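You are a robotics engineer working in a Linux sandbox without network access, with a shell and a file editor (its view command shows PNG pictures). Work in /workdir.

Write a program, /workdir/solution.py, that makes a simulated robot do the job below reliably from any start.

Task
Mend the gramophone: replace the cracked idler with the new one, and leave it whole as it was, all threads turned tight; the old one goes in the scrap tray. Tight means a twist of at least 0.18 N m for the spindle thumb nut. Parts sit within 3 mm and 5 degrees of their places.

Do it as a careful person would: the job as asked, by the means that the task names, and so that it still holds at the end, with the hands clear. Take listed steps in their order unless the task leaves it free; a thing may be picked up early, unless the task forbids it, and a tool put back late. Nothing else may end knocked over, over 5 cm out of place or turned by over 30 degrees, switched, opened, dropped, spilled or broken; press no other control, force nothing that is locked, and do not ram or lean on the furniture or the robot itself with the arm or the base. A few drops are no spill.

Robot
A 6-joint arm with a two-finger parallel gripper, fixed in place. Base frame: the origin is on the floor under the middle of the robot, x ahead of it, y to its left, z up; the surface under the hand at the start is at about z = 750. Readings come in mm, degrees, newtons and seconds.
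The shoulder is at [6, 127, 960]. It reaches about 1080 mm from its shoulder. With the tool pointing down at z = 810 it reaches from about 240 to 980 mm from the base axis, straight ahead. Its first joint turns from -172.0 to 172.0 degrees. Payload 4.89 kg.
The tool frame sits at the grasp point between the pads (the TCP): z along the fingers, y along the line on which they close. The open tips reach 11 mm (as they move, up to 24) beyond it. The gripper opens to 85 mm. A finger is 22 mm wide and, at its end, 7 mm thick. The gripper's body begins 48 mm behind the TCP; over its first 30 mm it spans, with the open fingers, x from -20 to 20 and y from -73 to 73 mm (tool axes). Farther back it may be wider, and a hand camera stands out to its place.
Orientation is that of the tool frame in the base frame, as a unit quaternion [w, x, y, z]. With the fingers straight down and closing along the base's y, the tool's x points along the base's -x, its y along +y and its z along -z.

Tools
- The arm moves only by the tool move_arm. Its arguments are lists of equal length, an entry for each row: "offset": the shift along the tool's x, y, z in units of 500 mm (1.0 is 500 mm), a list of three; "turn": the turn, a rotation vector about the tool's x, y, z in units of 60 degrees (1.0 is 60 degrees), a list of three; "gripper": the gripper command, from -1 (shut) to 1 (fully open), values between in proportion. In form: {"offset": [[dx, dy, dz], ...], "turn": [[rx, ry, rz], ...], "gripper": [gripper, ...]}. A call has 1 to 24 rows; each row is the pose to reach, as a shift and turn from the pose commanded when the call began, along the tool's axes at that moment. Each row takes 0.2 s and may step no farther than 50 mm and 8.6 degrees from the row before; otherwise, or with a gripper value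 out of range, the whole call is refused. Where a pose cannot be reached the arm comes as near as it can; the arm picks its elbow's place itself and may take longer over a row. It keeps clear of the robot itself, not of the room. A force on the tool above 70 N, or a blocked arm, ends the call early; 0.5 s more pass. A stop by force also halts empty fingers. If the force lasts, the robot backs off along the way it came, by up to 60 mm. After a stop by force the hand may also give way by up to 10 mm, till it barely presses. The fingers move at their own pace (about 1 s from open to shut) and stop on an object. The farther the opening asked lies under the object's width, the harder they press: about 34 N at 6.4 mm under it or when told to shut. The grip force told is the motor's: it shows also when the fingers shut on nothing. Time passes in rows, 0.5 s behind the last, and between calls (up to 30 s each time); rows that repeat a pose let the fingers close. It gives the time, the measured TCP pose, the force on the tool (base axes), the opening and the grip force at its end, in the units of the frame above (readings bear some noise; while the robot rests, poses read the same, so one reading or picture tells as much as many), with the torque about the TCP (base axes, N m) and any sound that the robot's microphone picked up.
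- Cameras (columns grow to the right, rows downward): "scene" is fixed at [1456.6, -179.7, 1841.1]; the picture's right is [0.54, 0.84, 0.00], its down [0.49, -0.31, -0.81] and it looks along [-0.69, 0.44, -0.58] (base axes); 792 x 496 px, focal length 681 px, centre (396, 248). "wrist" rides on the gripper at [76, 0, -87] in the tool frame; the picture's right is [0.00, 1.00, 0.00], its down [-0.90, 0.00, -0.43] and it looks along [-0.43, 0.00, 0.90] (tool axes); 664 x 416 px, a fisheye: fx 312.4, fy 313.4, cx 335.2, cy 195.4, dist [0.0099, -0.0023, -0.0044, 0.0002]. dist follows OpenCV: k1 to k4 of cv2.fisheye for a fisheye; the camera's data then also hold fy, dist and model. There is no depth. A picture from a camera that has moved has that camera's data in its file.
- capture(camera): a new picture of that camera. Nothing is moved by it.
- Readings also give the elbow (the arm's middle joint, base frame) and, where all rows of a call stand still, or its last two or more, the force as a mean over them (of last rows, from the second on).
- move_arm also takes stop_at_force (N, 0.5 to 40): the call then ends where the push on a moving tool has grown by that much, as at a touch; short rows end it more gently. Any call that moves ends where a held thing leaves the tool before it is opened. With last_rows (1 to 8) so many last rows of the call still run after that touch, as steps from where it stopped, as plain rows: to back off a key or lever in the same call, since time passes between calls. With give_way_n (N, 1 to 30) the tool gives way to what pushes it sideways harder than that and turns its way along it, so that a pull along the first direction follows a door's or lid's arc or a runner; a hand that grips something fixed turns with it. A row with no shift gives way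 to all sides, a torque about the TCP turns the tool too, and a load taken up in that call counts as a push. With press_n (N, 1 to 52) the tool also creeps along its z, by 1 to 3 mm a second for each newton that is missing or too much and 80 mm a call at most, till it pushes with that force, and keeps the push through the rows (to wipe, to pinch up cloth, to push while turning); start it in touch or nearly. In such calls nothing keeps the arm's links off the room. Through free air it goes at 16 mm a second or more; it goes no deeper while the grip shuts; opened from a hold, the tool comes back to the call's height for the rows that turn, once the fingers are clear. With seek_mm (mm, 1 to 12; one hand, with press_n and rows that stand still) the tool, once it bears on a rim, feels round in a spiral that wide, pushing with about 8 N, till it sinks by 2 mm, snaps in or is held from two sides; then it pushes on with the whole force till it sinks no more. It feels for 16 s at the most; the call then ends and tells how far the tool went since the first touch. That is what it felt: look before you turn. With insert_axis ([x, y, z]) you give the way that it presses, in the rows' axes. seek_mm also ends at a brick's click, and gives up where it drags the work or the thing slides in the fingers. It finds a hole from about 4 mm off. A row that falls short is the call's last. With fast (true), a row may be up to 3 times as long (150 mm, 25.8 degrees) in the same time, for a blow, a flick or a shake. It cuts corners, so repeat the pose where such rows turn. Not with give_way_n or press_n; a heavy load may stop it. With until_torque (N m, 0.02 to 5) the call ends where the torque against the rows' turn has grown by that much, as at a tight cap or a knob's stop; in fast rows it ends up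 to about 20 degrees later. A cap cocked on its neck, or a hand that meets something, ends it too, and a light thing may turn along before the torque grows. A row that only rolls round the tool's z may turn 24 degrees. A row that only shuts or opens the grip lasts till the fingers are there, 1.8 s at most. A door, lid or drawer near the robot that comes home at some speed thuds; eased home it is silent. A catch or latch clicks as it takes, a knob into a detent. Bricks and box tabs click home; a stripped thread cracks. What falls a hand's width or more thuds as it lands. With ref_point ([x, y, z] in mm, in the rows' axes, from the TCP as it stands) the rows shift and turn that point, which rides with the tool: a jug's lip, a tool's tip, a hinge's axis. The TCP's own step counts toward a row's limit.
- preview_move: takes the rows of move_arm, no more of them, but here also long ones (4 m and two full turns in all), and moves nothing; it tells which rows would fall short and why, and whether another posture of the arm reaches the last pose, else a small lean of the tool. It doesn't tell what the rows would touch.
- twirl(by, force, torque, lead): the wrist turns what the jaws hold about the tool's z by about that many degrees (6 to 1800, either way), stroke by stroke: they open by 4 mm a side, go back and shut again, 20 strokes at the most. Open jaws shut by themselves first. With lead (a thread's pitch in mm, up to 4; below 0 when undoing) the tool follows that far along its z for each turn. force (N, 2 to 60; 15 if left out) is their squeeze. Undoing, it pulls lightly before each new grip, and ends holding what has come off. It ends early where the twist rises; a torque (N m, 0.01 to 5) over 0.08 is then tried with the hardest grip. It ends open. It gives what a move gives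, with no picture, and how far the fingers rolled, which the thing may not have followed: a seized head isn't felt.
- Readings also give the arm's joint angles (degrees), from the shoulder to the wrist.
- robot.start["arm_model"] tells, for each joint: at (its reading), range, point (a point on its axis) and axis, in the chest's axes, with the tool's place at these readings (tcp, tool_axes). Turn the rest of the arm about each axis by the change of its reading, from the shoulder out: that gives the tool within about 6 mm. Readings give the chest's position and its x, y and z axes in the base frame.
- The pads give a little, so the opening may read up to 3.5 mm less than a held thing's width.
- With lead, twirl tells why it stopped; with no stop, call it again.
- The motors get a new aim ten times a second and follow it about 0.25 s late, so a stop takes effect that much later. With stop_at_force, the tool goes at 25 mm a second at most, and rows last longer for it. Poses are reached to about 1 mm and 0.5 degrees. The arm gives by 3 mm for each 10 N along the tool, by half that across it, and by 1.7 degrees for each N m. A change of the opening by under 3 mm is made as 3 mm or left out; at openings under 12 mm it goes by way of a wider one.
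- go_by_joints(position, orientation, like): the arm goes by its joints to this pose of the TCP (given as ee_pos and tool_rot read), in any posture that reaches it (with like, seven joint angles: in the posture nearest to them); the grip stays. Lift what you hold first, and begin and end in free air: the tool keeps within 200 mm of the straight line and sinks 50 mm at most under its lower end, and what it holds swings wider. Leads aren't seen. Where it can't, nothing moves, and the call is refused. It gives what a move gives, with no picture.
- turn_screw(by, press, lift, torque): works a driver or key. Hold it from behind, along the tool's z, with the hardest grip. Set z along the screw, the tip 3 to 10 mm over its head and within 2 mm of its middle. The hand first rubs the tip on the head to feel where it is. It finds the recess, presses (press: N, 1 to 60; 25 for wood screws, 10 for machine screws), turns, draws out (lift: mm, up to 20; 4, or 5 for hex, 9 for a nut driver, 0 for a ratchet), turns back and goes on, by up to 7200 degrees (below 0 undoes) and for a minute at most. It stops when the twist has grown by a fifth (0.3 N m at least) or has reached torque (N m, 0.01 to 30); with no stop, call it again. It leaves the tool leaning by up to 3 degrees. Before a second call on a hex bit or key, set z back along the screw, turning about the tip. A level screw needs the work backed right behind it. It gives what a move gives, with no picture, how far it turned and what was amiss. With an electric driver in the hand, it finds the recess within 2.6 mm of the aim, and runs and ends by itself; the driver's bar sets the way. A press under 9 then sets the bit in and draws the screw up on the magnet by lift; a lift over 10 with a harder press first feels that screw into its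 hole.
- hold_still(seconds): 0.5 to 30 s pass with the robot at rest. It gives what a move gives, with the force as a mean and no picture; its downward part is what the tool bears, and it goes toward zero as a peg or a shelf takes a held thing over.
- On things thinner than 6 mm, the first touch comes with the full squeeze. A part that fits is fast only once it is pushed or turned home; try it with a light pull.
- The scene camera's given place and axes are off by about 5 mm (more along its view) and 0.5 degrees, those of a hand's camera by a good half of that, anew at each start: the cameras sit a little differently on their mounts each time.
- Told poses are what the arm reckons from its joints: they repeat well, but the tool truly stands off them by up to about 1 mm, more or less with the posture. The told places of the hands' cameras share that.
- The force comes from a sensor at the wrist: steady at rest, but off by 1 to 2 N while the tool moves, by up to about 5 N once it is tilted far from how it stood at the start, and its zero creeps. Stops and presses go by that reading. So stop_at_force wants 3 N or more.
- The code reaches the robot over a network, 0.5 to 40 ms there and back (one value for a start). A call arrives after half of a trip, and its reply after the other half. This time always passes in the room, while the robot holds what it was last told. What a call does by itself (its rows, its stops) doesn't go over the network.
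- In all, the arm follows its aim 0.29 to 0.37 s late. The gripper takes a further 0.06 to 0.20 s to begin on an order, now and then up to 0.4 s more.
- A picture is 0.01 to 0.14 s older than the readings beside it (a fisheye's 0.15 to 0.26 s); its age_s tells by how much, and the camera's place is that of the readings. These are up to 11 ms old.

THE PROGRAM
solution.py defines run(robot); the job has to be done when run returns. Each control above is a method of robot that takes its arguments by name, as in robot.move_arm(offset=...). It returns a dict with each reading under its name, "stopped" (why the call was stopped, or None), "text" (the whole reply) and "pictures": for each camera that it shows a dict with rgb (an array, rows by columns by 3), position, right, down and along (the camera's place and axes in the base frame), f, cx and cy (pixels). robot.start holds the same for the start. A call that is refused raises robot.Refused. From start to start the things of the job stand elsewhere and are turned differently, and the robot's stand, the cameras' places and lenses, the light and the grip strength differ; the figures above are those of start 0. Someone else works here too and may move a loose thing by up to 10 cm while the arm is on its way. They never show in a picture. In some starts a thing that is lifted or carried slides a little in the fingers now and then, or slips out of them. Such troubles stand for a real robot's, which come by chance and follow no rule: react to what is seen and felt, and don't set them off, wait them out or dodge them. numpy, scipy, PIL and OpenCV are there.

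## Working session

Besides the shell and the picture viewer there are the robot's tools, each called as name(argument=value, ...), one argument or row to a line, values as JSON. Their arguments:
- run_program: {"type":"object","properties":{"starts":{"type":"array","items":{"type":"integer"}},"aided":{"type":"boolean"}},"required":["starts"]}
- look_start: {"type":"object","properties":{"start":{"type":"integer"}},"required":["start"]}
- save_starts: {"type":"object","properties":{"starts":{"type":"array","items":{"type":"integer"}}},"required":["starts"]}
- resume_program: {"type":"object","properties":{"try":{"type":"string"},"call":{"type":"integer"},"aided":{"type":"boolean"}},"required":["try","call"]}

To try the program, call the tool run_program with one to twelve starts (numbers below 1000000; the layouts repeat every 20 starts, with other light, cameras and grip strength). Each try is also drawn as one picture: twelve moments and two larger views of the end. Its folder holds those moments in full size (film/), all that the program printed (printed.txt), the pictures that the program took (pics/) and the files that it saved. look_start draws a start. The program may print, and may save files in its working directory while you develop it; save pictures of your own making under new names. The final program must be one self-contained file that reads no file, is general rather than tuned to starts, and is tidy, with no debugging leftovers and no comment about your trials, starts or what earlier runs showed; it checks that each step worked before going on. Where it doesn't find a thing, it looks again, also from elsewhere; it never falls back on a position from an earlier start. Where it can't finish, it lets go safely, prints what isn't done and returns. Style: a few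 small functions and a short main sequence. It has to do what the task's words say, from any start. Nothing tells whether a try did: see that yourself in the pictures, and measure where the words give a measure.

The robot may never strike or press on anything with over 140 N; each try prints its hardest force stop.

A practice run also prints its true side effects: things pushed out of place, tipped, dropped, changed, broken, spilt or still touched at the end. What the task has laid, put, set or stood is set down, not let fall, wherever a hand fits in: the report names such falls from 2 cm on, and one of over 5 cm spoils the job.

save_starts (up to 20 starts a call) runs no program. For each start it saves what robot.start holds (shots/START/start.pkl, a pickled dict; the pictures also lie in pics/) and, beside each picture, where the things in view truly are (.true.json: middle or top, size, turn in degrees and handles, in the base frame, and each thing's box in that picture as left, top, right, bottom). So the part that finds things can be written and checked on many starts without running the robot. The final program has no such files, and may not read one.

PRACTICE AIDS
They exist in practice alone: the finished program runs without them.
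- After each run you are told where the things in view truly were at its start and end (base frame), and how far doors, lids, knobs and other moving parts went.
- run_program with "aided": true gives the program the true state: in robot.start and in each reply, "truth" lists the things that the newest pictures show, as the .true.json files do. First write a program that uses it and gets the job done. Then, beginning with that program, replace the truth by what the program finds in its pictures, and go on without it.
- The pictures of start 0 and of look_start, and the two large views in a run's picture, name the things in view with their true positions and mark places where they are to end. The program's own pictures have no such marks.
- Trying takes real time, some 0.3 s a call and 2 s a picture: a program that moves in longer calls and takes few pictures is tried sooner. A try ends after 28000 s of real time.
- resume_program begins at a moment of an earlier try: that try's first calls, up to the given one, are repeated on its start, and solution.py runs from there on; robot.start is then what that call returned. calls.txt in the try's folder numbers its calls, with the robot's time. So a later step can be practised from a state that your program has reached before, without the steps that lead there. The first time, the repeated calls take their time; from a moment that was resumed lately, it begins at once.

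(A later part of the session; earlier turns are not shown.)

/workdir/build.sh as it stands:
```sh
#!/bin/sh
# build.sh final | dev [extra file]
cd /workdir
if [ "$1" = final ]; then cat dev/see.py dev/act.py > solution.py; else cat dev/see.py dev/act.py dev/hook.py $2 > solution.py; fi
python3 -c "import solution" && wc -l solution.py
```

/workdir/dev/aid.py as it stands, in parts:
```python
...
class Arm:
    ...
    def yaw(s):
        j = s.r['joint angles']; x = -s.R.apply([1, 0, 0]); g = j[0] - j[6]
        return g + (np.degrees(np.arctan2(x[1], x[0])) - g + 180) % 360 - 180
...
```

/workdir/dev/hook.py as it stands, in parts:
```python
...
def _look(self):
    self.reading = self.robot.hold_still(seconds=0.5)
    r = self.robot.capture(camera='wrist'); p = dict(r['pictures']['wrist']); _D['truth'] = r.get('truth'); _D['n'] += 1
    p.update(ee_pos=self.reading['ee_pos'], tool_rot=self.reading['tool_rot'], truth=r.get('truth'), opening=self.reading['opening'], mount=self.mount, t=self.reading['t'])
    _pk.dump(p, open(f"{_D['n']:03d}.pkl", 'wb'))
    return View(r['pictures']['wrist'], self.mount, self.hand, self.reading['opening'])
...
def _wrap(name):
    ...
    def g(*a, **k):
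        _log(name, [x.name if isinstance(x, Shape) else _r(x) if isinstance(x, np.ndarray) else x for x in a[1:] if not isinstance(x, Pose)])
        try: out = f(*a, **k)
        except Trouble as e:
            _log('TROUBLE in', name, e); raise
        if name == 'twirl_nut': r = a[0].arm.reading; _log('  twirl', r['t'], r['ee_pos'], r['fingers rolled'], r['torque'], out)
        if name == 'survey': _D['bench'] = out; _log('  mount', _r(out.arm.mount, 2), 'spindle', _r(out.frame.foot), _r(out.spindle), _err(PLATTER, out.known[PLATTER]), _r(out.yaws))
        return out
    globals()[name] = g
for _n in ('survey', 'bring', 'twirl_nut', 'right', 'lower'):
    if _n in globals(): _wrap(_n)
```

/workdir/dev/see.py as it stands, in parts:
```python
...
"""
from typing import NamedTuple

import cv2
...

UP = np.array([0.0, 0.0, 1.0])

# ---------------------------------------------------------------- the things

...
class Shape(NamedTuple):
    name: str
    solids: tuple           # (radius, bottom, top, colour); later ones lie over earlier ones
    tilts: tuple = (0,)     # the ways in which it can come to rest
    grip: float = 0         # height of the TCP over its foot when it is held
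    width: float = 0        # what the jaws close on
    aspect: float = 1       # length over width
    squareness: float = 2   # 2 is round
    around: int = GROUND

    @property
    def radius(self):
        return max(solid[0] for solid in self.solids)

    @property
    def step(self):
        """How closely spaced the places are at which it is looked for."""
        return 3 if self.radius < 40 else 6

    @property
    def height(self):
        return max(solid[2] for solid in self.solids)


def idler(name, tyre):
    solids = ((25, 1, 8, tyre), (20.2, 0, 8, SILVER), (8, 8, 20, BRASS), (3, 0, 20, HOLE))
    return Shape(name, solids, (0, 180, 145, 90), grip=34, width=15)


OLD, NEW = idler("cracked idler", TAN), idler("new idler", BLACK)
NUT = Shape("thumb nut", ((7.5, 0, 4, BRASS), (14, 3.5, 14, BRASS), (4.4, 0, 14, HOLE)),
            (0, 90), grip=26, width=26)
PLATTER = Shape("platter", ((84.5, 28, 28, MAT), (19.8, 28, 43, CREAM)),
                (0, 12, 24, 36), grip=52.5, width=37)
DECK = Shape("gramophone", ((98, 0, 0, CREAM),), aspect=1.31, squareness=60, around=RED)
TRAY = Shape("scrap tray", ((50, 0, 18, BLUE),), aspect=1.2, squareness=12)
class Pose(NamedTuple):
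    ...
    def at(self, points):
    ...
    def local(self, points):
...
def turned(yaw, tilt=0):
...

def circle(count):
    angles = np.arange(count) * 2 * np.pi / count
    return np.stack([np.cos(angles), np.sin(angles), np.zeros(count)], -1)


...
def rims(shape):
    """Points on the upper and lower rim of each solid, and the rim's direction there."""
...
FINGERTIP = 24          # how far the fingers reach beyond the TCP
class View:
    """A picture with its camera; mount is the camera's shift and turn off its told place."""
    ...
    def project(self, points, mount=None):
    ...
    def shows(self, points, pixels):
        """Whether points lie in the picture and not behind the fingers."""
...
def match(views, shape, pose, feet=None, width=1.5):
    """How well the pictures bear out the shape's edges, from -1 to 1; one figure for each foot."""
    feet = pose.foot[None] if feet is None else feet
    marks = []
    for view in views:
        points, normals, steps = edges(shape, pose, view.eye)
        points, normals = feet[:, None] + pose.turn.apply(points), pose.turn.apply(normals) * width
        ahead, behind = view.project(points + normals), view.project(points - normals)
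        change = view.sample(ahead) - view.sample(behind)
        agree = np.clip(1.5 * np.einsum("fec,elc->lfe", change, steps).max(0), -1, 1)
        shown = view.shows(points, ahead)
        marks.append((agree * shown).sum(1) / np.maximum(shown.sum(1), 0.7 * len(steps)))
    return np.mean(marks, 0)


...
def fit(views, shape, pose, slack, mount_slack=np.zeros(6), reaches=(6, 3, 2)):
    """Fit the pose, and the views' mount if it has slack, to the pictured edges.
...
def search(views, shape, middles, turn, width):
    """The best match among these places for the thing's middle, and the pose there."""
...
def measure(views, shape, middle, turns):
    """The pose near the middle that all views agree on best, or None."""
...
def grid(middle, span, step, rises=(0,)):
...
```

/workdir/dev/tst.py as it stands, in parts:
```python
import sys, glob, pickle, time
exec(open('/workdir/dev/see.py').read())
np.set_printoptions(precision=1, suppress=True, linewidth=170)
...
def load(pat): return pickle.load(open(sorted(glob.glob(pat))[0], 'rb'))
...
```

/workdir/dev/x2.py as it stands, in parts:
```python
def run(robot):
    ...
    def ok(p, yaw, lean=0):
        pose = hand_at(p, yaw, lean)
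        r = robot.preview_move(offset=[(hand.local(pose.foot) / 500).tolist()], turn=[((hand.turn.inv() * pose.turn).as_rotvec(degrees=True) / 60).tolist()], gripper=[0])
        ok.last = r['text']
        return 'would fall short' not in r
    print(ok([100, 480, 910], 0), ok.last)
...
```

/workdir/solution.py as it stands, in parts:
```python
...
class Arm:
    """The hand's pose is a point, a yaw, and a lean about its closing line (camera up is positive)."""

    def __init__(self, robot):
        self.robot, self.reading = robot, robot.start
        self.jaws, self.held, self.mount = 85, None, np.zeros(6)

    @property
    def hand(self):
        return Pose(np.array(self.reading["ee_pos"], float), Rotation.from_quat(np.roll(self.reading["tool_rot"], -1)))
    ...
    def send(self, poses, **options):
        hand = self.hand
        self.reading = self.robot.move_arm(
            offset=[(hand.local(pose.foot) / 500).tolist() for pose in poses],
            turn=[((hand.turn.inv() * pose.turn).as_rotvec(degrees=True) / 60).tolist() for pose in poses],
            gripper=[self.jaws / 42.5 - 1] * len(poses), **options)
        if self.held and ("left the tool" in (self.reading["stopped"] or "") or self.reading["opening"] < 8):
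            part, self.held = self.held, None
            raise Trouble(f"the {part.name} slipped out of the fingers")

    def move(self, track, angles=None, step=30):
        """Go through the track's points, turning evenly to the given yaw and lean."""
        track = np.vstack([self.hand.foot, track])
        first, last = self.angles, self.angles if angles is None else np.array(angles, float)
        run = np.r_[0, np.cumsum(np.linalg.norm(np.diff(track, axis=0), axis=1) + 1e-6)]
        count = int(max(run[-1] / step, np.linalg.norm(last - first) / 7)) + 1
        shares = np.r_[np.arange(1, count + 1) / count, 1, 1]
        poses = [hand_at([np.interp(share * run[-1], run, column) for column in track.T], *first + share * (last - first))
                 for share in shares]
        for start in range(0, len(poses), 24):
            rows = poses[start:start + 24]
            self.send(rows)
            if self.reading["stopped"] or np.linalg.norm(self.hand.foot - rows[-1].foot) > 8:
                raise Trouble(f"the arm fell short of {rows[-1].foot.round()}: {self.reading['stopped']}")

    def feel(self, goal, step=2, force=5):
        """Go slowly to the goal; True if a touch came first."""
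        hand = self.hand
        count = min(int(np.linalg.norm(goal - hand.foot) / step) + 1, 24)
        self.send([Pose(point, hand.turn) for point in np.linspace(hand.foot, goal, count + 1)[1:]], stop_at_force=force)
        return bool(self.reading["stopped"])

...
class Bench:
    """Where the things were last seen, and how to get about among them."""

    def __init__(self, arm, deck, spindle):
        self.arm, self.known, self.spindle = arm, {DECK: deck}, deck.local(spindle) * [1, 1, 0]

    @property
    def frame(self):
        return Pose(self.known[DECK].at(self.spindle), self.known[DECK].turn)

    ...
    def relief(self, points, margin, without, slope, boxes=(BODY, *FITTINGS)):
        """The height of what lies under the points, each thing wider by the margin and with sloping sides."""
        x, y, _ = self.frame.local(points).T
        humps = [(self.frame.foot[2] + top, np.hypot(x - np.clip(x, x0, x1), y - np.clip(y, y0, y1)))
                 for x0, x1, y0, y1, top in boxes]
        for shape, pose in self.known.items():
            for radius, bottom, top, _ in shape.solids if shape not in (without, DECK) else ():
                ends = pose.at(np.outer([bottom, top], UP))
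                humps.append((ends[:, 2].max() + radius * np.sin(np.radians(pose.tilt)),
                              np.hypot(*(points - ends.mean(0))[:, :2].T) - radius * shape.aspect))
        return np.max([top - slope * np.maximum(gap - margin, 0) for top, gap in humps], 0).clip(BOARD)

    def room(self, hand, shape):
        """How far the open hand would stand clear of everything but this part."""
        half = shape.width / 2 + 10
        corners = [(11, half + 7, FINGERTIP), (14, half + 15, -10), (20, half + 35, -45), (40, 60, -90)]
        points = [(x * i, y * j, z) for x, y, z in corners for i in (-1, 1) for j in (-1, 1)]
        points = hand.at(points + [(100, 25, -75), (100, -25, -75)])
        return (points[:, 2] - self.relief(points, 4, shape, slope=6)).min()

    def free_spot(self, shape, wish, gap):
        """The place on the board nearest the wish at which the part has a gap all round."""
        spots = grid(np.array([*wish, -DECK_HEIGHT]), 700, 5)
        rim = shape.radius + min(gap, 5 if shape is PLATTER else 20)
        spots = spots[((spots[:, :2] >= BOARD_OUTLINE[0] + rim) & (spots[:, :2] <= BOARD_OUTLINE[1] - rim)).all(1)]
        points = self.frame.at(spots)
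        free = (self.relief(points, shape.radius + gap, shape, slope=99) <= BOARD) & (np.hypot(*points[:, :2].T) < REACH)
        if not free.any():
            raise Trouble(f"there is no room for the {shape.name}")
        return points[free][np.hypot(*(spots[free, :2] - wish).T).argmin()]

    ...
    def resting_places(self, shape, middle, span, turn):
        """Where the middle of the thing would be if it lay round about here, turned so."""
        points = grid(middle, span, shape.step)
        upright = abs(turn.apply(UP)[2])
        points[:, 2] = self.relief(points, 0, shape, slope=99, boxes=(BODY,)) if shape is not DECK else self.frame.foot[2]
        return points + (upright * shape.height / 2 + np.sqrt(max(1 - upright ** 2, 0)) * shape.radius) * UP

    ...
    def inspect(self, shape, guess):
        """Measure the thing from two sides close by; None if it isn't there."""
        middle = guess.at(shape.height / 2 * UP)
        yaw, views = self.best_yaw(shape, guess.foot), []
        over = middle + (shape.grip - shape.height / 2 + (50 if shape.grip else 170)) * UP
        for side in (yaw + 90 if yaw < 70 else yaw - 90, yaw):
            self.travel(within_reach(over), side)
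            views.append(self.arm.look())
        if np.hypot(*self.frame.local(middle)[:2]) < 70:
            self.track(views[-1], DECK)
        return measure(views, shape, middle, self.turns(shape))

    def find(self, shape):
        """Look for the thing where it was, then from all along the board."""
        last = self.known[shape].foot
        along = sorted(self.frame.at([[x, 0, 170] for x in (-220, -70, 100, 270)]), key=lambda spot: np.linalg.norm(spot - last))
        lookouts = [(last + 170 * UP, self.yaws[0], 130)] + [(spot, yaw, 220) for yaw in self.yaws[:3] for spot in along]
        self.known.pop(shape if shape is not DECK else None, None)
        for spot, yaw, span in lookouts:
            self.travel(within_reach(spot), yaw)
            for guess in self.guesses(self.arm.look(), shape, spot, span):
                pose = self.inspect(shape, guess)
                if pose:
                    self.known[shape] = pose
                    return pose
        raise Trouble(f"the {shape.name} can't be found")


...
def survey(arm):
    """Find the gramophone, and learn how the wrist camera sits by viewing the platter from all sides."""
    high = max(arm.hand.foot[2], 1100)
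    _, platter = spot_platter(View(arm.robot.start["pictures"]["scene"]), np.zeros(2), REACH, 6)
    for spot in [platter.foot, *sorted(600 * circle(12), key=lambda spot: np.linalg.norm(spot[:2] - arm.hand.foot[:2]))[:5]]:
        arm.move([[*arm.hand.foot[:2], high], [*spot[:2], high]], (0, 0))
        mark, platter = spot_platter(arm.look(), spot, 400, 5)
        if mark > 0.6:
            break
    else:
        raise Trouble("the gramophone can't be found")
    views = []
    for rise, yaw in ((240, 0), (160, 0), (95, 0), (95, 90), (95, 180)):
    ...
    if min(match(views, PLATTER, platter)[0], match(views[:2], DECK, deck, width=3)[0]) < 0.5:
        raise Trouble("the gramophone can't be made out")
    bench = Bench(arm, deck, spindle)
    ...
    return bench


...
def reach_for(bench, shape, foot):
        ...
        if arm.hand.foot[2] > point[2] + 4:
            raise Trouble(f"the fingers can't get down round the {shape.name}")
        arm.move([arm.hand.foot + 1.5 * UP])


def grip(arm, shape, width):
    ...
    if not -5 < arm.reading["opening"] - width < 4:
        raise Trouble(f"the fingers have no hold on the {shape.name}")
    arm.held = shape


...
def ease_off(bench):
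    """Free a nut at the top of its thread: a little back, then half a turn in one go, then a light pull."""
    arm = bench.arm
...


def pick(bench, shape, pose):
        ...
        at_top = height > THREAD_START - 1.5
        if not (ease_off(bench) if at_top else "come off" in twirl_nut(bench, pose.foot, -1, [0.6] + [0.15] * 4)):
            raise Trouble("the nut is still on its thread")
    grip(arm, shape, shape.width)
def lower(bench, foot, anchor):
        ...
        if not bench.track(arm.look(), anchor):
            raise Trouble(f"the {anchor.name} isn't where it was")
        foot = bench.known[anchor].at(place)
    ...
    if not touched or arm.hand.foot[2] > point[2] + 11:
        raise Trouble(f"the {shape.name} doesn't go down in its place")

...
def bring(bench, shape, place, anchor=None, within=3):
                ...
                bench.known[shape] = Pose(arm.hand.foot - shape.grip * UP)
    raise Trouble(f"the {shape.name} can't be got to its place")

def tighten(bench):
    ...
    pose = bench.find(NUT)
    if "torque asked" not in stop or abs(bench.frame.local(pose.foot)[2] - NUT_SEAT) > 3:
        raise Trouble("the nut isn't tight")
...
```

```bash
cd /workdir && python3 - <<'EOF'
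import glob,re,pickle,numpy as np
for d in sorted(glob.glob('runs/018_*')):
    L=open(d+'/log.txt').read().splitlines(); out=[]; prev=''
    for l in L:
        m=re.search(r'fit1 \d+ (\w+).* m ([\d.]+) err \[(.*?), (.*?),',l)
        if m: out.append(('H' if prev.startswith('lower') else 'i')+('T' if m[1]=='scrap' else '')+f"({m[3]},{m[4]}|{m[2]})")
        if 'press_n' in l: out.append('SEEK')
        prev=l
    print(d[9:],' '.join(out))
for s in (0,5,13,27,33):
    st=pickle.load(open(f'shots/{s}/start.pkl','rb')); am=st['arm_model']
    j=am['joints'][0] if isinstance(am,dict) and 'joints' in am else am
    print(s,st['ee_pos'],st['chest position'],str(j)[:200])
EOF
```

```text
start1 i(-0.5,0.9|0.53) i(-0.7,1.1|0.53) i(-0.8,0.9|0.49) i(-0.2,1.4|0.47) i(-0.2,1.5|0.49) HT(-1.0,-0.2|0.77) H(-0.2,1.5|0.49) SEEK i(-0.0,1.6|0.47) H(-0.5,1.3|0.36) SEEK i(-0.4,1.3|0.49) H(-0.7,1.0|0.49) i(-0.8,1.1|0.54) i(-0.6,0.9|0.53)
start10 i(-0.1,0.8|0.58) i(-0.1,0.6|0.5) i(0.2,0.7|0.5) i(0.1,1.1|0.49) HT(-0.4,-1.1|0.78) H(0.1,0.9|0.49) i(0.3,0.7|0.52) H(-0.4,1.0|0.37) SEEK i(-0.5,0.8|0.5) H(-0.3,0.8|0.5) i(-0.6,0.5|0.58) i(-0.5,0.7|0.58)
start11 i(-1.1,0.9|0.58) i(-0.9,1.0|0.51) i(-0.3,0.9|0.49) i(-0.3,1.2|0.49) HT(-0.6,-0.1|0.77) H(-0.2,1.1|0.5) SEEK i(-0.3,1.1|0.49) H(-1.1,1.0|0.39) SEEK i(-1.2,1.3|0.5) H(-1.0,1.4|0.5) SEEK i(-1.2,1.4|0.58) i(-1.2,1.2|0.58)
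start12 i(-1.0,-0.4|0.57) i(-1.0,-0.6|0.49) i(-0.4,0.1|0.47) i(-0.3,-0.2|0.47) HT(-0.8,-2.3|0.81) H(-0.3,-0.0|0.48) SEEK i(-0.2,-0.0|0.47) H(-1.1,-0.5|0.38) i(-1.0,-0.7|0.5) H(-0.7,-0.6|0.5) i(-0.3,-0.7|0.59) i(0.3,-0.7|0.6)
start13 i(-1.2,0.3|0.52) i(-0.9,0.6|0.47) i(-0.6,0.9|0.47) i(-0.4,1.1|0.46) HT(-1.6,-0.3|0.75) H(-0.5,1.0|0.48) SEEK i(-0.6,0.9|0.47) H(-1.1,0.6|0.36) i(-1.1,0.5|0.47) H(-0.9,0.5|0.47) i(-1.0,0.5|0.53) i(-1.2,0.5|0.52)
start14 i(0.1,-0.6|0.58) i(0.1,-0.6|0.49) i(0.5,0.2|0.46) i(0.5,0.4|0.45) HT(-0.5,-1.7|0.78) H(0.2,0.1|0.45) SEEK i(0.4,0.0|0.45) H(-0.3,-0.4|0.38) i(0.1,-0.5|0.5) H(0.5,-0.6|0.5) i(0.1,-0.9|0.58) i(-0.1,-0.9|0.59)
start15 i(0.1,1.2|0.55) i(0.4,1.0|0.49) i(0.7,1.6|0.43) i(0.9,1.6|0.43) HT(0.3,-1.8|0.73) H(0.4,1.7|0.43) SEEK i(0.7,1.8|0.44) H(0.0,1.3|0.36) i(0.1,1.2|0.49) H(0.2,1.1|0.49) i(-0.1,1.0|0.55) i(0.0,1.0|0.56)
start16 i(0.4,-0.1|0.55) i(0.6,-0.1|0.5) i(0.9,0.6|0.45) i(0.9,0.8|0.45) HT(0.8,-1.6|0.77) H(0.9,0.7|0.44) SEEK i(0.9,0.9|0.46) H(0.5,0.4|0.36) i(0.6,-0.2|0.5) H(0.4,0.0|0.5) i(0.2,-0.2|0.56) i(0.5,0.0|0.56)
start17 i(-0.5,-0.7|0.56) i(-0.6,-0.7|0.47) i(-0.0,0.3|0.44) i(-0.2,0.0|0.45) HT(0.3,-1.8|0.78) H(-0.2,0.1|0.46) i(-0.0,0.3|0.46) H(-0.4,-0.7|0.37) i(-0.4,-0.7|0.48) H(-0.4,-0.7|0.49) i(0.4,0.0|0.54) i(0.1,-0.1|0.54)
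start18 i(-0.7,-0.6|0.59) i(-0.6,-0.6|0.5) i(0.0,-0.1|0.48) i(-0.2,0.3|0.47) HT(-0.1,-2.2|0.78) H(-0.3,0.1|0.46) i(-0.0,0.1|0.47) H(-0.6,-0.4|0.37) i(-0.2,-0.4|0.49) H(-0.6,-0.5|0.49) i(-0.8,-0.5|0.58) i(-0.8,-0.6|0.58)
start19 i(-0.4,-0.5|0.55)
start9 i(-1.2,1.3|0.53) i(-0.1,1.6|0.49) i(0.7,1.5|0.49) i(0.5,1.4|0.5) HT(-0.1,0.1|0.74) H(0.6,1.6|0.49) SEEK i(0.6,1.7|0.49) H(-0.2,1.5|0.36) SEEK i(-0.0,1.4|0.49) H(-0.2,1.5|0.49) i(-0.2,1.5|0.53) i(-0.2,1.6|0.54)
0 [473.4, 323.4, 1102.3] [-0.1, -0.1, 960.0] {'at': [23.25, 2.36, 0.0, 93.51, 95.89, 89.99, 23.22], 'range': [[-170.0, 170.0], [-95.0, 112.0], [0.0, 0.0], [2.0, 164.0], [-66.0, 273.0], [-170.0, 170.0], [-175.0, 175.0]], 'point': [[60.0, 0.0, 0.0
5 [521.4, 205.3, 1094.0] [0.1, -0.1, 960.0] {'at': [8.63, -0.26, 0.0, 97.4, 97.11, 90.02, 8.63], 'range': [[-170.0, 170.0], [-95.0, 112.0], [0.0, 0.0], [2.0, 164.0], [-66.0, 273.0], [-170.0, 170.0], [-175.0, 175.0]], 'point': [[60.0, 0.0, 0.0],
13 [458.2, 368.0, 1036.6] [0.1, 0.0, 960.0] {'at': [28.42, 6.41, 0.0, 98.94, 105.34, 89.98, 28.43], 'range': [[-170.0, 170.0], [-95.0, 112.0], [0.0, 0.0], [2.0, 164.0], [-66.0, 273.0], [-170.0, 170.0], [-175.0, 175.0]], 'point': [[60.0, 0.0, 0.
27 [362.6, 435.8, 1117.5] [0.0, -0.1, 959.9] {'at': [40.62, 2.99, 0.0, 90.64, 93.63, 89.99, 40.54], 'range': [[-170.0, 170.0], [-95.0, 112.0], [0.0, 0.0], [2.0, 164.0], [-66.0, 273.0], [-170.0, 170.0], [-175.0, 175.0]], 'point': [[60.0, 0.0, 0.0
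33 [387.7, 233.9, 1134.9] [-0.1, 0.2, 959.9] {'at': [16.08, -15.39, 0.0, 104.36, 89.06, 89.98, 16.1], 'range': [[-170.0, 170.0], [-95.0, 112.0], [0.0, 0.0], [2.0, 164.0], [-66.0, 273.0], [-170.0, 170.0], [-175.0, 175.0]], 'point': [[60.0, 0.0, 0
```

```bash
cd /workdir && cp dev/act.py dev/act_v1.py && cp dev/see.py dev/see_v1.py && cat > dev/act.py <<'EOF'


# ---------------------------------------------------------------- the arm

ARM_AXIS = np.array([60, 0, 0])     # the upright axis of the arm's first joint
LEAN = 45                           # how far the hand can lean over a flat top


class Trouble(Exception):
    """The job can't go on."""


class Mishap(Trouble):
    """A step went wrong, but can be begun again."""


class Arm:
    """The hand's pose is a point, a yaw, and a lean about its closing line (camera up is positive)."""

    def __init__(self, robot):
        self.robot, self.reading = robot, robot.start
        self.jaws, self.held, self.mount = 85, None, np.zeros(6)

    @property
    def hand(self):
        return Pose(np.array(self.reading["ee_pos"], float), Rotation.from_quat(np.roll(self.reading["tool_rot"], -1)))

    @property
    def angles(self):
        joints, axes = self.reading["joint angles"], self.hand.turn.as_matrix()
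        yaw = wrapped(np.degrees(np.arctan2(-axes[0, 1], axes[1, 1])), joints[0] - joints[-1])
        return np.array([yaw, np.degrees(np.arctan2(axes[2, 0], -axes[2, 2]))])

    def rows(self, poses):
        hand = self.hand
        return {"offset": [(hand.local(pose.foot) / 500).tolist() for pose in poses],
                "turn": [((hand.turn.inv() * pose.turn).as_rotvec(degrees=True) / 60).tolist() for pose in poses],
                "gripper": [self.jaws / 42.5 - 1] * len(poses)}

    def reaches(self, pose):
        return "would fall short" not in self.robot.preview_move(**self.rows([pose]))

    def send(self, poses, **options):
        self.reading = self.robot.move_arm(**self.rows(poses), **options)
        if self.held and ("left the tool" in (self.reading["stopped"] or "") or self.reading["opening"] < 8):
            part, self.held = self.held, None
            raise Mishap(f"the {part.name} slipped out of the fingers")

    def move(self, track, angles=None, step=30):
        """Go through the track's points, turning evenly to the given yaw and lean."""
        track = np.vstack([self.hand.foot, track])
        first, last = self.angles, self.angles if angles is None else np.array(angles, float)
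        run = np.r_[0, np.cumsum(np.linalg.norm(np.diff(track, axis=0), axis=1) + 1e-6)]
        count = int(max(run[-1] / step, np.linalg.norm(last - first) / 7)) + 1
        shares = np.r_[np.arange(1, count + 1) / count, 1, 1]
        points = np.transpose([np.interp(shares * run[-1], run, column) for column in track.T])
        poses = [hand_at(point, *first + share * (last - first)) for point, share in zip(points, shares)]
        for start in range(0, len(poses), 24):
            rows = poses[start:start + 24]
            self.send(rows)
            if self.reading["stopped"] or np.linalg.norm(self.hand.foot - rows[-1].foot) > 8:
                raise Mishap(f"the hand didn't get to {rows[-1].foot.round()}")

    def rise(self, height):
        """Go straight up, standing the hand upright on the way."""
        self.move([self.hand.foot + height * UP], (self.angles[0], 0), step=8)

    def feel(self, goal, step=2, force=5):
        """Go slowly to the goal; True if a touch came first."""
        hand = self.hand
        count = min(int(np.linalg.norm(goal - hand.foot) / step) + 1, 24)
        points = np.linspace(hand.foot, goal, count + 1)[1:]
        self.send([Pose(point, hand.turn) for point in points], stop_at_force=force)
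        return bool(self.reading["stopped"])

    def set_jaws(self, opening):
        self.jaws = min(opening, 85)
        self.send([self.hand])

    def look(self):
        self.reading = self.robot.hold_still(seconds=0.5)
        picture = self.robot.capture(camera="wrist")["pictures"]["wrist"]
        return View(picture, self.mount, self.hand, self.reading["opening"])


def hand_at(point, yaw, lean=0):
    return Pose(np.array(point, float), turned(yaw, 180 + lean))


def fingertip_at(point, yaw, lean):
    """The hand's pose with the fingertips' lowest edge at the point."""
    return hand_at(hand_at(point, yaw, lean).at([11 * np.sign(lean), 0, -FINGERTIP]), yaw, lean)


def wrapped(angle, middle):
    return (angle - middle + 180) % 360 - 180 + middle


def workable(yaws):
    """Those of the yaws that the wrist can take up."""
    yaws = wrapped(np.array(yaws), 70)
    return yaws[abs(yaws - 70) < 122]


def within_reach(points):
    """The nearest points that the upright hand can get to; higher up, its ring of reach is narrower."""
    outward, heights = (points - ARM_AXIS) * [1, 1, 0], points[..., 2:]
    radius = np.linalg.norm(outward, axis=-1, keepdims=True)
    inner, outer = (np.interp(heights, (790, 950, 1110), limits) for limits in ((290, 405, 445), (922, 890, 825)))
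    return points + outward * (radius.clip(inner, outer) / radius - 1)


def in_reach(points):
    return np.linalg.norm(within_reach(points) - points, axis=-1) < 1


# ---------------------------------------------------------------- the bench

# The gramophone in its own frame: origin where the spindle leaves the deck, x toward the tone arm.
DECK_HEIGHT, DECK_MIDDLE = 56, np.array([29.3, 0, 0])
SEAT, NUT_SEAT, THREAD_START, PITCH = 5, 48, 55, 1.25
BODY = (-105, 165, -105, 105, 0)
FITTINGS = ((-4, 4, -4, 4, 60), (-36, 1, -49, -40, 24), (95, 152, -90, 82, 30))   # spindle, drive, tone arm
# The repair board on which it stands: the height of its top, and its corners in the same frame.
BOARD, BOARD_CORNERS = 761, np.array([[-295, -115], [475, 155]])


class Bench:
    """Where the things were last seen, and how to get about among them."""

    def __init__(self, arm, deck, spindle):
        self.arm, self.known = arm, {DECK: deck}
        self.spindle, self.pin = deck.local(spindle) * [1, 1, 0], None      # both from the deck's middle
        self.board = self.frame

    @property
    def frame(self):
        return Pose(self.known[DECK].at(self.spindle), self.known[DECK].turn)

    @property
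    def yaws(self):
        """The yaws to work at, those square to the gramophone first."""
        return workable(self.frame.heading([1, 0, 0]) + np.array([0, 90, 180, 270, 45, 135, 225, 315]))

    def relief(self, points, margin, without, slope, boxes=(BODY, *FITTINGS)):
        """The height of what lies under the points, each thing wider by the margin and with sloping sides."""
        x, y, _ = self.frame.local(points).T
        humps = [(self.frame.foot[2] + top, np.hypot(x - np.clip(x, x0, x1), y - np.clip(y, y0, y1)))
                 for x0, x1, y0, y1, top in boxes]
        for shape, pose in self.known.items():
            for radius, bottom, top, _ in shape.solids if shape not in (without, DECK) else ():
                ends = pose.at(np.outer([bottom, top], UP))
                humps.append((ends[:, 2].max() + radius * np.sin(np.radians(pose.tilt)),
                              apart(points, ends.mean(0)) - radius * shape.aspect))
        return np.max([top - slope * np.maximum(gap - margin, 0) for top, gap in humps], 0).clip(BOARD)

    def room(self, hand, shape):
        """How far the open hand would stand clear of everything but this part."""
        half = max(self.arm.jaws, shape.width + 20) / 2
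        corners = [(11, half + 7, FINGERTIP), (14, half + 15, -10), (20, half + 35, -45), (40, 60, -90)]
        points = [(x * i, y * j, z) for x, y, z in corners for i in (-1, 1) for j in (-1, 1)]
        points = hand.at(points + [(100, 25, -75), (100, -25, -75)])
        return (points[:, 2] - self.relief(points, 4, shape, slope=6)).min()

    def can_lean(self, hand, shape):
        """Whether the hand has room and reach, with the wrist over the board or on the robot's side of it."""
        x, y, _ = self.board.local(hand.at(-200 * UP))
        (left, _), (right, back) = BOARD_CORNERS
        return left < x < right and y < back and self.room(hand, shape) > -3 and self.arm.reaches(hand)

    def leanings(self, pose, lean):
        """The yaws and leans at which the jaws close square to the part's axis and the wrist leans its way."""
        if not LEVEL < pose.tilt < 180 - LEVEL:
            return [(yaw, side * lean) for side in (1, -1) for yaw in self.yaws]
        return [(yaw, side * lean) for side in (1, -1) for yaw in workable([pose.heading(side * UP)])]

    def hold(self, shape, pose):
        """The point, yaw and lean at which the hand best holds the part along its axis."""
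        point = pose.at(shape.grip * UP)
        options = self.leanings(pose, pose.tilt if pose.tilt > LEVEL else 0)
        return point, max(options, key=lambda angles: min(self.room(hand_at(point, *angles), shape), 0))

    def free_spots(self, shape, wish=(0, 0)):
        """The places on the board with room for the part and the fingers, the nearest to the wish first."""
        gap, rim = (14, 5) if shape is PLATTER else (40, 20)
        spots = grid(np.array([*wish, -DECK_HEIGHT]), 700, 5)
        inset = np.minimum(spots[:, :2] - BOARD_CORNERS[0], BOARD_CORNERS[1] - spots[:, :2]).min(1)
        spots = self.board.at(spots[inset >= shape.radius + rim])
        spots = spots[(self.relief(spots, shape.radius + gap, shape, slope=99) <= BOARD) & in_reach(spots + 80 * UP)]
        if not len(spots):
            raise Trouble(f"there is no room for the {shape.name}")
        return spots[apart(spots, self.board.at([*wish, 0])).argsort()]

    def travel(self, goal, yaw, gap=12):
        """Bring the upright hand to the goal, or as low over it as is safe."""
        arm = self.arm
        below, margin = (arm.held.grip, max(arm.held.radius, 25)) if arm.held else (FINGERTIP, arm.jaws / 2 + 10)
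        track = np.linspace(arm.hand.foot, within_reach(goal), 40)
        track[:, 2] = np.maximum(track[:, 2], self.relief(track, margin + 10, arm.held, slope=1.5) + gap + below)
        if track[0, 2] > arm.hand.foot[2] + 3 or abs(arm.angles[1]) > LEVEL:
            arm.rise(track[0, 2] - arm.hand.foot[2])
        arm.move(within_reach(track), (yaw, 0), step=20 if arm.held else 35)

    def resting_places(self, shape, middle, span, turn):
        """Where the middle of the thing would be if it lay round about here, turned so."""
        points = grid(middle, span, shape.step)
        twin = self.known.get({OLD: NEW, NEW: OLD}.get(shape))
        if twin:
            points = points[apart(points, twin.foot) > 1.5 * shape.radius]
        points[:, 2] = self.frame.foot[2] if shape is DECK else self.relief(points, 0, shape, slope=99, boxes=(BODY,))
        upright = abs(turn.apply(UP)[2])
        return points + (upright * shape.height / 2 + np.sqrt(max(1 - upright ** 2, 0)) * shape.radius) * UP

    def turns(self, shape):
        if shape.aspect > 1:
            return [turned(yaw) * self.frame.turn for yaw in range(-90, 90, 5)]
        return [turned(yaw, tilt) for tilt in shape.tilts for yaw in range(0, 360, 30 if tilt % 180 else 360)]

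    def guesses(self, view, shape, middle, span):
        """Poses in one picture that look like the thing, the likeliest first."""
        found = []
        for turn in self.turns(shape):
            found.append(search([view], shape, self.resting_places(shape, middle, span, turn), turn, 0.8 * shape.step))
            if found[-1][0] > 0.7 and shape.aspect == 1:
                break
        chosen = []
        for mark, pose in sorted(found, key=lambda entry: -entry[0]):
            if mark > 0.4 and all(apart(pose.foot, other.foot) > 1.5 * shape.radius for other in chosen):
                chosen.append(pose)
        return chosen[:3]

    def follow(self, view, shape):
        """Take note of a small shift of the gramophone or the tray; False if it isn't about where it was."""
        pose = fit([view], shape, self.known[shape], (1, 1, 0, 0, 0, 0.5))
        seen = match([view], shape, pose, width=3)[0] > 0.25
        if seen and apart(pose.foot, self.known[shape].foot) > 2:
            self.known[shape] = pose
        return seen

    def inspect(self, shape, guess):
        """Measure the thing from two sides close by; None if it isn't there."""
        middle = guess.at(shape.height / 2 * UP)
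        point, (yaw, _) = self.hold(shape, Pose(middle - shape.height / 2 * UP))
        views = []
        for side in (yaw + 90 if yaw < 70 else yaw - 90, yaw):
            self.travel(point + (50 if shape.grip else 170) * UP, side)
            views.append(self.arm.look())
        if apart(middle, self.frame.foot) < 70:
            self.follow(views[-1], DECK)
        return measure(views, shape, middle, self.turns(shape))

    def find(self, shape, near=None):
        """Look for the thing where it was last seen or is expected, then from all along the board."""
        near = self.known[shape].foot if near is None else near
        along = sorted(self.board.at([[x, 0, 170] for x in (-220, -70, 100, 270)]), key=lambda spot: apart(spot, near))
        lookouts = [(near + 170 * UP, self.yaws[0], 130)] + [(spot, yaw, 220) for yaw in self.yaws[:3] for spot in along]
        if shape is not DECK:
            self.known.pop(shape, None)
        for spot, yaw, span in lookouts:
            self.travel(spot, yaw)
            for guess in self.guesses(self.arm.look(), shape, spot, span):
                pose = self.inspect(shape, guess)
                if pose:
                    self.known[shape] = pose
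                    return pose
        raise Trouble(f"the {shape.name} can't be found")


# ---------------------------------------------------------------- finding the gramophone

def spot_platter(view, middle, span, step):
    places = grid(np.array([*middle[:2], BOARD + DECK_HEIGHT + SEAT + PLATTER.height / 2]), span, step)
    places = places[view.shows(places, view.project(places)) & in_reach(places)]
    return search([view], PLATTER, places, turned(0), 0.8 * step)


def locate_platter(arm):
    """Go high over the platter as the scene camera shows it; failing that, look round the table."""
    arm.rise(max(1100 - arm.hand.foot[2], 0))
    _, platter = spot_platter(View(arm.robot.start["pictures"]["scene"]), ARM_AXIS, 930, 6)
    for spot in [platter.foot, *sorted(600 * circle(12), key=lambda spot: apart(spot, arm.hand.foot))[:5]]:
        arm.move(within_reach(np.linspace(arm.hand.foot, [*spot[:2], 1100], 20)), (0, 0))
        mark, platter = spot_platter(arm.look(), spot, 400, 5)
        if mark > 0.6:
            return platter
    raise Trouble("the gramophone can't be found")


def survey(arm):
    """Measure the gramophone, and learn how the wrist camera sits by viewing the platter from all sides."""
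    platter, views = locate_platter(arm), []
    for rise, yaw in ((240, 0), (160, 0), (95, 0), (95, 90), (95, 180)):
        arm.move([within_reach(platter.foot + rise * UP)], (yaw, 0))
        views.append(arm.look())
        platter = fit(views, PLATTER, platter, (10, 10, 0, 0, 0, 0), reaches=(12, 6))
    platter = fit(views, PLATTER, platter, (10, 10, 0, 0, 0, 0), (4, 4, 10, 0.3, 0.3, 0.3), (16, 8, 4, 2, 2))
    arm.mount, spindle = views[0].mount, platter.foot - SEAT * UP
    decks = [Pose(spindle + turned(yaw).apply(DECK_MIDDLE), turned(yaw)) for yaw in range(0, 360, 2)]
    deck = fit(views, DECK, max(decks, key=lambda deck: match(views[:2], DECK, deck, width=3)[0]), (3, 3, 0, 0, 0, 2))
    if min(match(views, PLATTER, platter)[0], match(views[:2], DECK, deck, width=3)[0]) < 0.5:
        raise Trouble("the gramophone can't be made out")
    bench = Bench(arm, deck, spindle)
    bench.known.update({PLATTER: platter, NUT: Pose(spindle + NUT_SEAT * UP)})
    return bench


# ---------------------------------------------------------------- handling

def reach_for(arm, shape, point, angles):
    """Bring the open fingers down on either side of the part."""
    arm.move([point + 22 * UP], angles, step=15)
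    if arm.feel(point, step=3):
        if arm.hand.foot[2] > point[2] + 4:
            raise Mishap(f"the fingers can't get down round the {shape.name}")
        arm.move([arm.hand.foot + 1.5 * UP])


def grip(arm, shape, width):
    arm.set_jaws(0)
    if not -6 < arm.reading["opening"] - width < 4:
        raise Mishap(f"the fingers have no hold on the {shape.name}")
    arm.held = shape


def let_go(bench, shape):
    arm = bench.arm
    arm.held, bench.known[shape] = None, Pose(arm.hand.foot - shape.grip * UP)
    arm.set_jaws(arm.reading["opening"] + 20)
    arm.rise(30)


def twirl_nut(bench, height, way, torques):
    """Turn the nut, which is at this height, up (-1) or down (1) its thread; gives the reason for stopping."""
    arm = bench.arm
    for torque in torques:
        point = bench.frame.at((np.clip(height, NUT_SEAT + 0.5, THREAD_START) + NUT.grip) * UP)
        arm.move([point], (bench.yaws[0], 0), step=5)
        arm.reading = arm.robot.twirl(by=1800 * way, lead=PITCH * way, force=15, torque=torque)
        arm.jaws = arm.reading["opening"]
        height -= arm.reading["fingers rolled"] / 360 * PITCH
        if arm.reading["stopped"]:
            break
    return arm.reading["stopped"] or ""


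def ease_off(arm):
    """Free a nut at the top of its thread: a little back, then half a turn in one go, then a light pull."""
    point = arm.hand.foot
    arm.move([point], (10, 0))
    arm.set_jaws(0)
    arm.move([point], (-20, 0))
    arm.move([point + PITCH / 2 * UP], (170, 0))
    return not arm.feel(point + 9 * UP, step=1, force=8)


def pick(bench, shape, pose):
    """Take hold of the part along its axis; a nut on the spindle is unscrewed first."""
    arm, height = bench.arm, bench.frame.local(pose.foot)[2]
    reach_for(arm, shape, *bench.hold(shape, pose))
    if shape is NUT and apart(pose.foot, bench.frame.foot) < 5:
        at_top = height > THREAD_START - 1.5
        if not (ease_off(arm) if at_top else "come off" in twirl_nut(bench, height, -1, [0.6] + [0.15] * 4)):
            raise Mishap("the nut is still on its thread")
    grip(arm, shape, shape.width)
    if pose.tilt > LEVEL:
        arm.rise(shape.radius * np.sin(np.radians(pose.tilt)) + 12)


def put(bench, shape, foot, anchor=None):
    """Carry the held part to its place, lower it until it rests there and let go; on a pin it feels for the hole."""
    arm = bench.arm
    point, (yaw, _) = bench.hold(shape, Pose(foot))
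    bench.travel(point, yaw)
    if anchor:
        place = bench.known[anchor].local(point)
        if not bench.follow(arm.look(), anchor):
            raise Mishap(f"the {anchor.name} isn't where it was")
        point = bench.known[anchor].at(place)
        arm.move([[*point[:2], arm.hand.foot[2]]])
    touched = arm.feel(point - 14 * UP)
    if anchor is DECK and arm.hand.foot[2] > point[2] + 2.5:
        arm.send([arm.hand] * 4, press_n=8, seek_mm=4)
    if not touched or anchor and arm.hand.foot[2] > point[2] + 11:
        raise Mishap(f"the {shape.name} doesn't go down in its place")
    let_go(bench, shape)


def turn_up(bench, shape, pose):
    """Pinch an overturned part across its rim and lay it down rolled toward upright.

    Where the hand has no room to lean, the part is only moved to a place where it has.
    """
    arm, (radius, bottom, top, _) = bench.arm, max(shape.solids)
    arm.set_jaws(2 * radius + 20)
    low = pose.at((bottom + top) / 2 * UP)
    low[2] = max(low[2] - 10, pose.at(rims(shape)[0])[:, 2].min() + 1)
    options = bench.leanings(pose, LEAN)
    roomy = next((angles for angles in options if bench.can_lean(fingertip_at(low, *angles), shape)), None)
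    yaw, lean = roomy or max(options, key=lambda angles: bench.room(fingertip_at(low, angles[0], 0), shape))
    first, last = (lean, lean * (1 - min(pose.tilt / LEAN, 2))) if roomy else (0, 0)
    for spot, heading in product(bench.free_spots(shape)[::20], bench.yaws):
        if bench.can_lean(fingertip_at(spot, heading, last or lean), shape):
            break
    else:
        raise Trouble(f"there is no room to turn the {shape.name} over")
    reach_for(arm, shape, fingertip_at(low, yaw, first).foot, (yaw, first))
    grip(arm, shape, 2 * radius)
    arm.rise(35)
    point = fingertip_at(spot, heading, last).foot
    bench.travel(point + 35 * UP, heading, gap=30)
    arm.move([point + 30 * UP], (heading, last))
    arm.feel(point - 3 * UP)
    let_go(bench, shape)


def in_place(shape, pose, foot, anchor):
    x, y, z = pose.at(shape.height / 2 * UP) - shape.height / 2 * UP - foot
    if anchor is DECK:
        return np.hypot(x, y) < 5 and -10 < z < 3 and pose.tilt < LEVEL
    return np.hypot(x, y) < 20


def bring(bench, shape, place, anchor=None):
    """Get the part to its place on the anchor, or aside on the board, and see it there; mishaps are made good."""
    arm = bench.arm
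    for _ in range(14):
        try:
            stale = anchor if arm.held or anchor is TRAY else None
            if arm.held:
                put(bench, shape, bench.free_spots(shape)[0])
            arm.set_jaws(shape.width + 20)
            if stale:
                bench.find(stale)
            pose = bench.find(shape)
            foot = bench.known[anchor].at(place) if anchor else bench.free_spots(shape, place)[0]
            if in_place(shape, pose, foot, anchor):
                return pose
            if pose.tilt > LEAN:
                turn_up(bench, shape, pose)
            else:
                pick(bench, shape, pose)
                put(bench, shape, foot, anchor)
        except Mishap as mishap:
            print(f"Starting the step again: {mishap}.")
            bench.known[shape] = Pose(arm.hand.foot - shape.grip * UP)
    raise Trouble(f"the {shape.name} can't be got to its place")


def withdraw(arm):
    """Set down whatever is still held, and take the hand clear."""
    if arm.held:
        arm.held = None
        arm.feel(arm.hand.foot - 200 * UP)
    arm.set_jaws(arm.reading["opening"] + 20)
    arm.feel(arm.hand.foot + 70 * UP, step=5)


# ---------------------------------------------------------------- the job

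def find_tray_and_new_idler(bench):
    for shape in (TRAY, NEW):
        bench.find(shape, near=bench.board.at([(BODY[1] + BOARD_CORNERS[1, 0]) / 2, 0, -DECK_HEIGHT]))


def take_off_nut(bench):
    bring(bench, NUT, (-165, -80))


def take_off_platter(bench):
    bring(bench, PLATTER, (-205, 60))


def scrap_cracked_idler(bench):
    bench.pin = bench.known[DECK].local(bench.find(OLD, near=bench.frame.foot).foot) * [1, 1, 0]
    bring(bench, OLD, 4 * UP, TRAY)


def fit_new_idler(bench):
    bring(bench, NEW, bench.pin + SEAT * UP, DECK)


def put_back_platter(bench):
    bring(bench, PLATTER, bench.spindle + SEAT * UP, DECK)


def screw_nut_tight(bench):
    """The nut is tight once the wrist has met the twist asked and the nut is seen down on its seat."""
    for _ in range(3):
        pose = bring(bench, NUT, bench.spindle + THREAD_START * UP, DECK)
        reach_for(bench.arm, NUT, *bench.hold(NUT, pose))
        stop = twirl_nut(bench, bench.frame.local(pose.foot)[2], 1, [0.24] * 5)
        let_go(bench, NUT)
        if "torque asked" in stop and abs(bench.frame.local(bench.find(NUT).foot)[2] - NUT_SEAT) < 3:
            return
    raise Trouble("the nut doesn't come tight")


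def run(robot):
    arm = Arm(robot)
    steps = [find_tray_and_new_idler, take_off_nut, take_off_platter, scrap_cracked_idler,
             fit_new_idler, put_back_platter, screw_nut_tight]
    try:
        bench = survey(arm)
        while steps:
            steps[0](bench)
            steps.pop(0)
        print("The gramophone is mended.")
    except (Trouble, robot.Refused) as trouble:
        print(f"Stopped: {trouble}. Not done:", ", ".join(step.__name__.replace("_", " ") for step in steps))
    withdraw(arm)
EOF
python3 - <<'EOF'
s=open('/workdir/dev/see.py').read()
s=s.replace("from typing import NamedTuple\n","from itertools import product\nfrom typing import NamedTuple\n")
s=s.replace("UP = np.array([0.0, 0.0, 1.0])\n","UP = np.array([0.0, 0.0, 1.0])\nLEVEL = 6               # a thing that is tilted by less counts as level\n")
s=s.replace("(0, 180, 145, 90)","(0, 180, 145, 90, 25)")
s=s.replace('''    @property
    def tilt(self):''','''    def heading(self, direction):
        """The yaw at which one of the thing's own directions points."""
        x, y, _ = self.turn.apply(direction)
        return np.degrees(np.arctan2(y, x))

    @property
    def tilt(self):''')
s=s.replace('''def circle(count):''','''def apart(points, other):
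    """Distance as seen from above."""
    return np.linalg.norm((points - other)[..., :2], axis=-1)


def circle(count):''')
open('/workdir/dev/see.py','w').write(s)
s=open('/workdir/dev/hook.py').read()
s=s.replace("('survey', 'bring', 'twirl_nut', 'right', 'lower')","('survey', 'bring', 'twirl_nut', 'turn_up', 'put', 'pick', 'reach_for', 'ease_off')")
open('/workdir/dev/hook.py','w').write(s)
EOF
./build.sh dev
```

```text
840 solution.py
```

run_program(
  starts=[19,2],
  aided=true,
)

```text
start 19: the program ran to its end; ended at 865 s after 294 calls; force stops 0; side effects: none; picture: runs/023_start19/film.png
truly, at the start (base frame, mm): gramophone middle [221.0, 424.0, 819.0], turned 2.0 degrees; new idler middle [406.0, 499.0, 771.0], turned 2.0 degrees; gramophone platter middle [191.0, 423.0, 843.0], turned 2.0 degrees; spindle thumb nut middle [191.0, 423.0, 872.0], turned 2.0 degrees; scrap top [460.0, 371.0, 765.0], turned 2.0 degrees; scrap tray middle [460.0, 371.0, 770.0], turned 2.0 degrees
truly, at the end (base frame, mm): gramophone middle [220.0, 424.0, 819.0], turned 2.0 degrees; gramophone platter middle [190.0, 423.0, 843.0], turned 1.0 degrees; spindle thumb nut middle [190.0, 423.0, 872.0], turned 27.0 degrees; cracked idler middle [459.0, 369.0, 775.0], turned 1.0 degrees; scrap top [460.0, 371.0, 765.0], turned 2.0 degrees; repair board middle [280.0, 446.0, 755.0], turned 2.0 degrees; scrap tray middle [460.0, 371.0, 770.0], turned 2.0 degrees
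truly, parts that move: nutcracker lever turns from -95 (shut) to 0 (open) degrees: -95 at the start, -95 to -95 on the way, -95 at the end; cherry stoner plunger slides from 0 (shut) to 34 (open) mm: -0 at the start, -0 to -0 on the way, -0 at the end
solution.py:385: RuntimeWarning: divide by zero encountered in divide
  return points + outward * (radius.clip(inner, outer) / radius - 1)
solution.py:385: RuntimeWarning: invalid value encountered in multiply
  return points + outward * (radius.clip(inner, outer) / radius - 1)
Starting the step again: the fingers have no hold on the thumb nut.
The gramophone is mended.

start 2: the program ran to its end; ended at 902 s after 296 calls; force stops 0; side effects: none; picture: runs/023_start2/film.png
truly, at the start (base frame, mm): gramophone middle [424.0, 598.0, 819.0], turned 4.0 degrees; new idler middle [607.0, 680.0, 771.0], turned 4.0 degrees; gramophone platter middle [394.0, 596.0, 843.0], turned 4.0 degrees; spindle thumb nut middle [394.0, 596.0, 872.0], turned 4.0 degrees; scrap top [665.0, 554.0, 765.0], turned 4.0 degrees; nutcracker lever middle [-100.0, 858.0, 946.0], turned to -95.0 degrees (shut -95.0, open 0.0); nutcracker middle [-100.0, 735.0, 784.0], turned 0.0 degrees
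truly, at the end (base frame, mm): gramophone middle [424.0, 597.0, 819.0], turned 4.0 degrees; gramophone platter middle [394.0, 595.0, 843.0], turned 4.0 degrees; spindle thumb nut middle [394.0, 595.0, 872.0], turned -91.0 degrees; cracked idler middle [664.0, 551.0, 775.0], turned 3.0 degrees; scrap top [665.0, 554.0, 765.0], turned 4.0 degrees; repair board middle [482.0, 622.0, 755.0], turned 4.0 degrees; scrap tray middle [665.0, 554.0, 770.0], turned 4.0 degrees; gramophone leaflet middle [477.0, 948.0, 883.0], turned -2.0 degrees
truly, parts that move: nutcracker lever turns from -95 (shut) to 0 (open) degrees: -95 at the start, -95 to -95 on the way, -95 at the end
solution.py:385: RuntimeWarning: divide by zero encountered in divide
  return points + outward * (radius.clip(inner, outer) / radius - 1)
solution.py:385: RuntimeWarning: invalid value encountered in multiply
  return points + outward * (radius.clip(inner, outer) / radius - 1)
Starting the step again: the fingers have no hold on the thumb nut.
The gramophone is mended.
```

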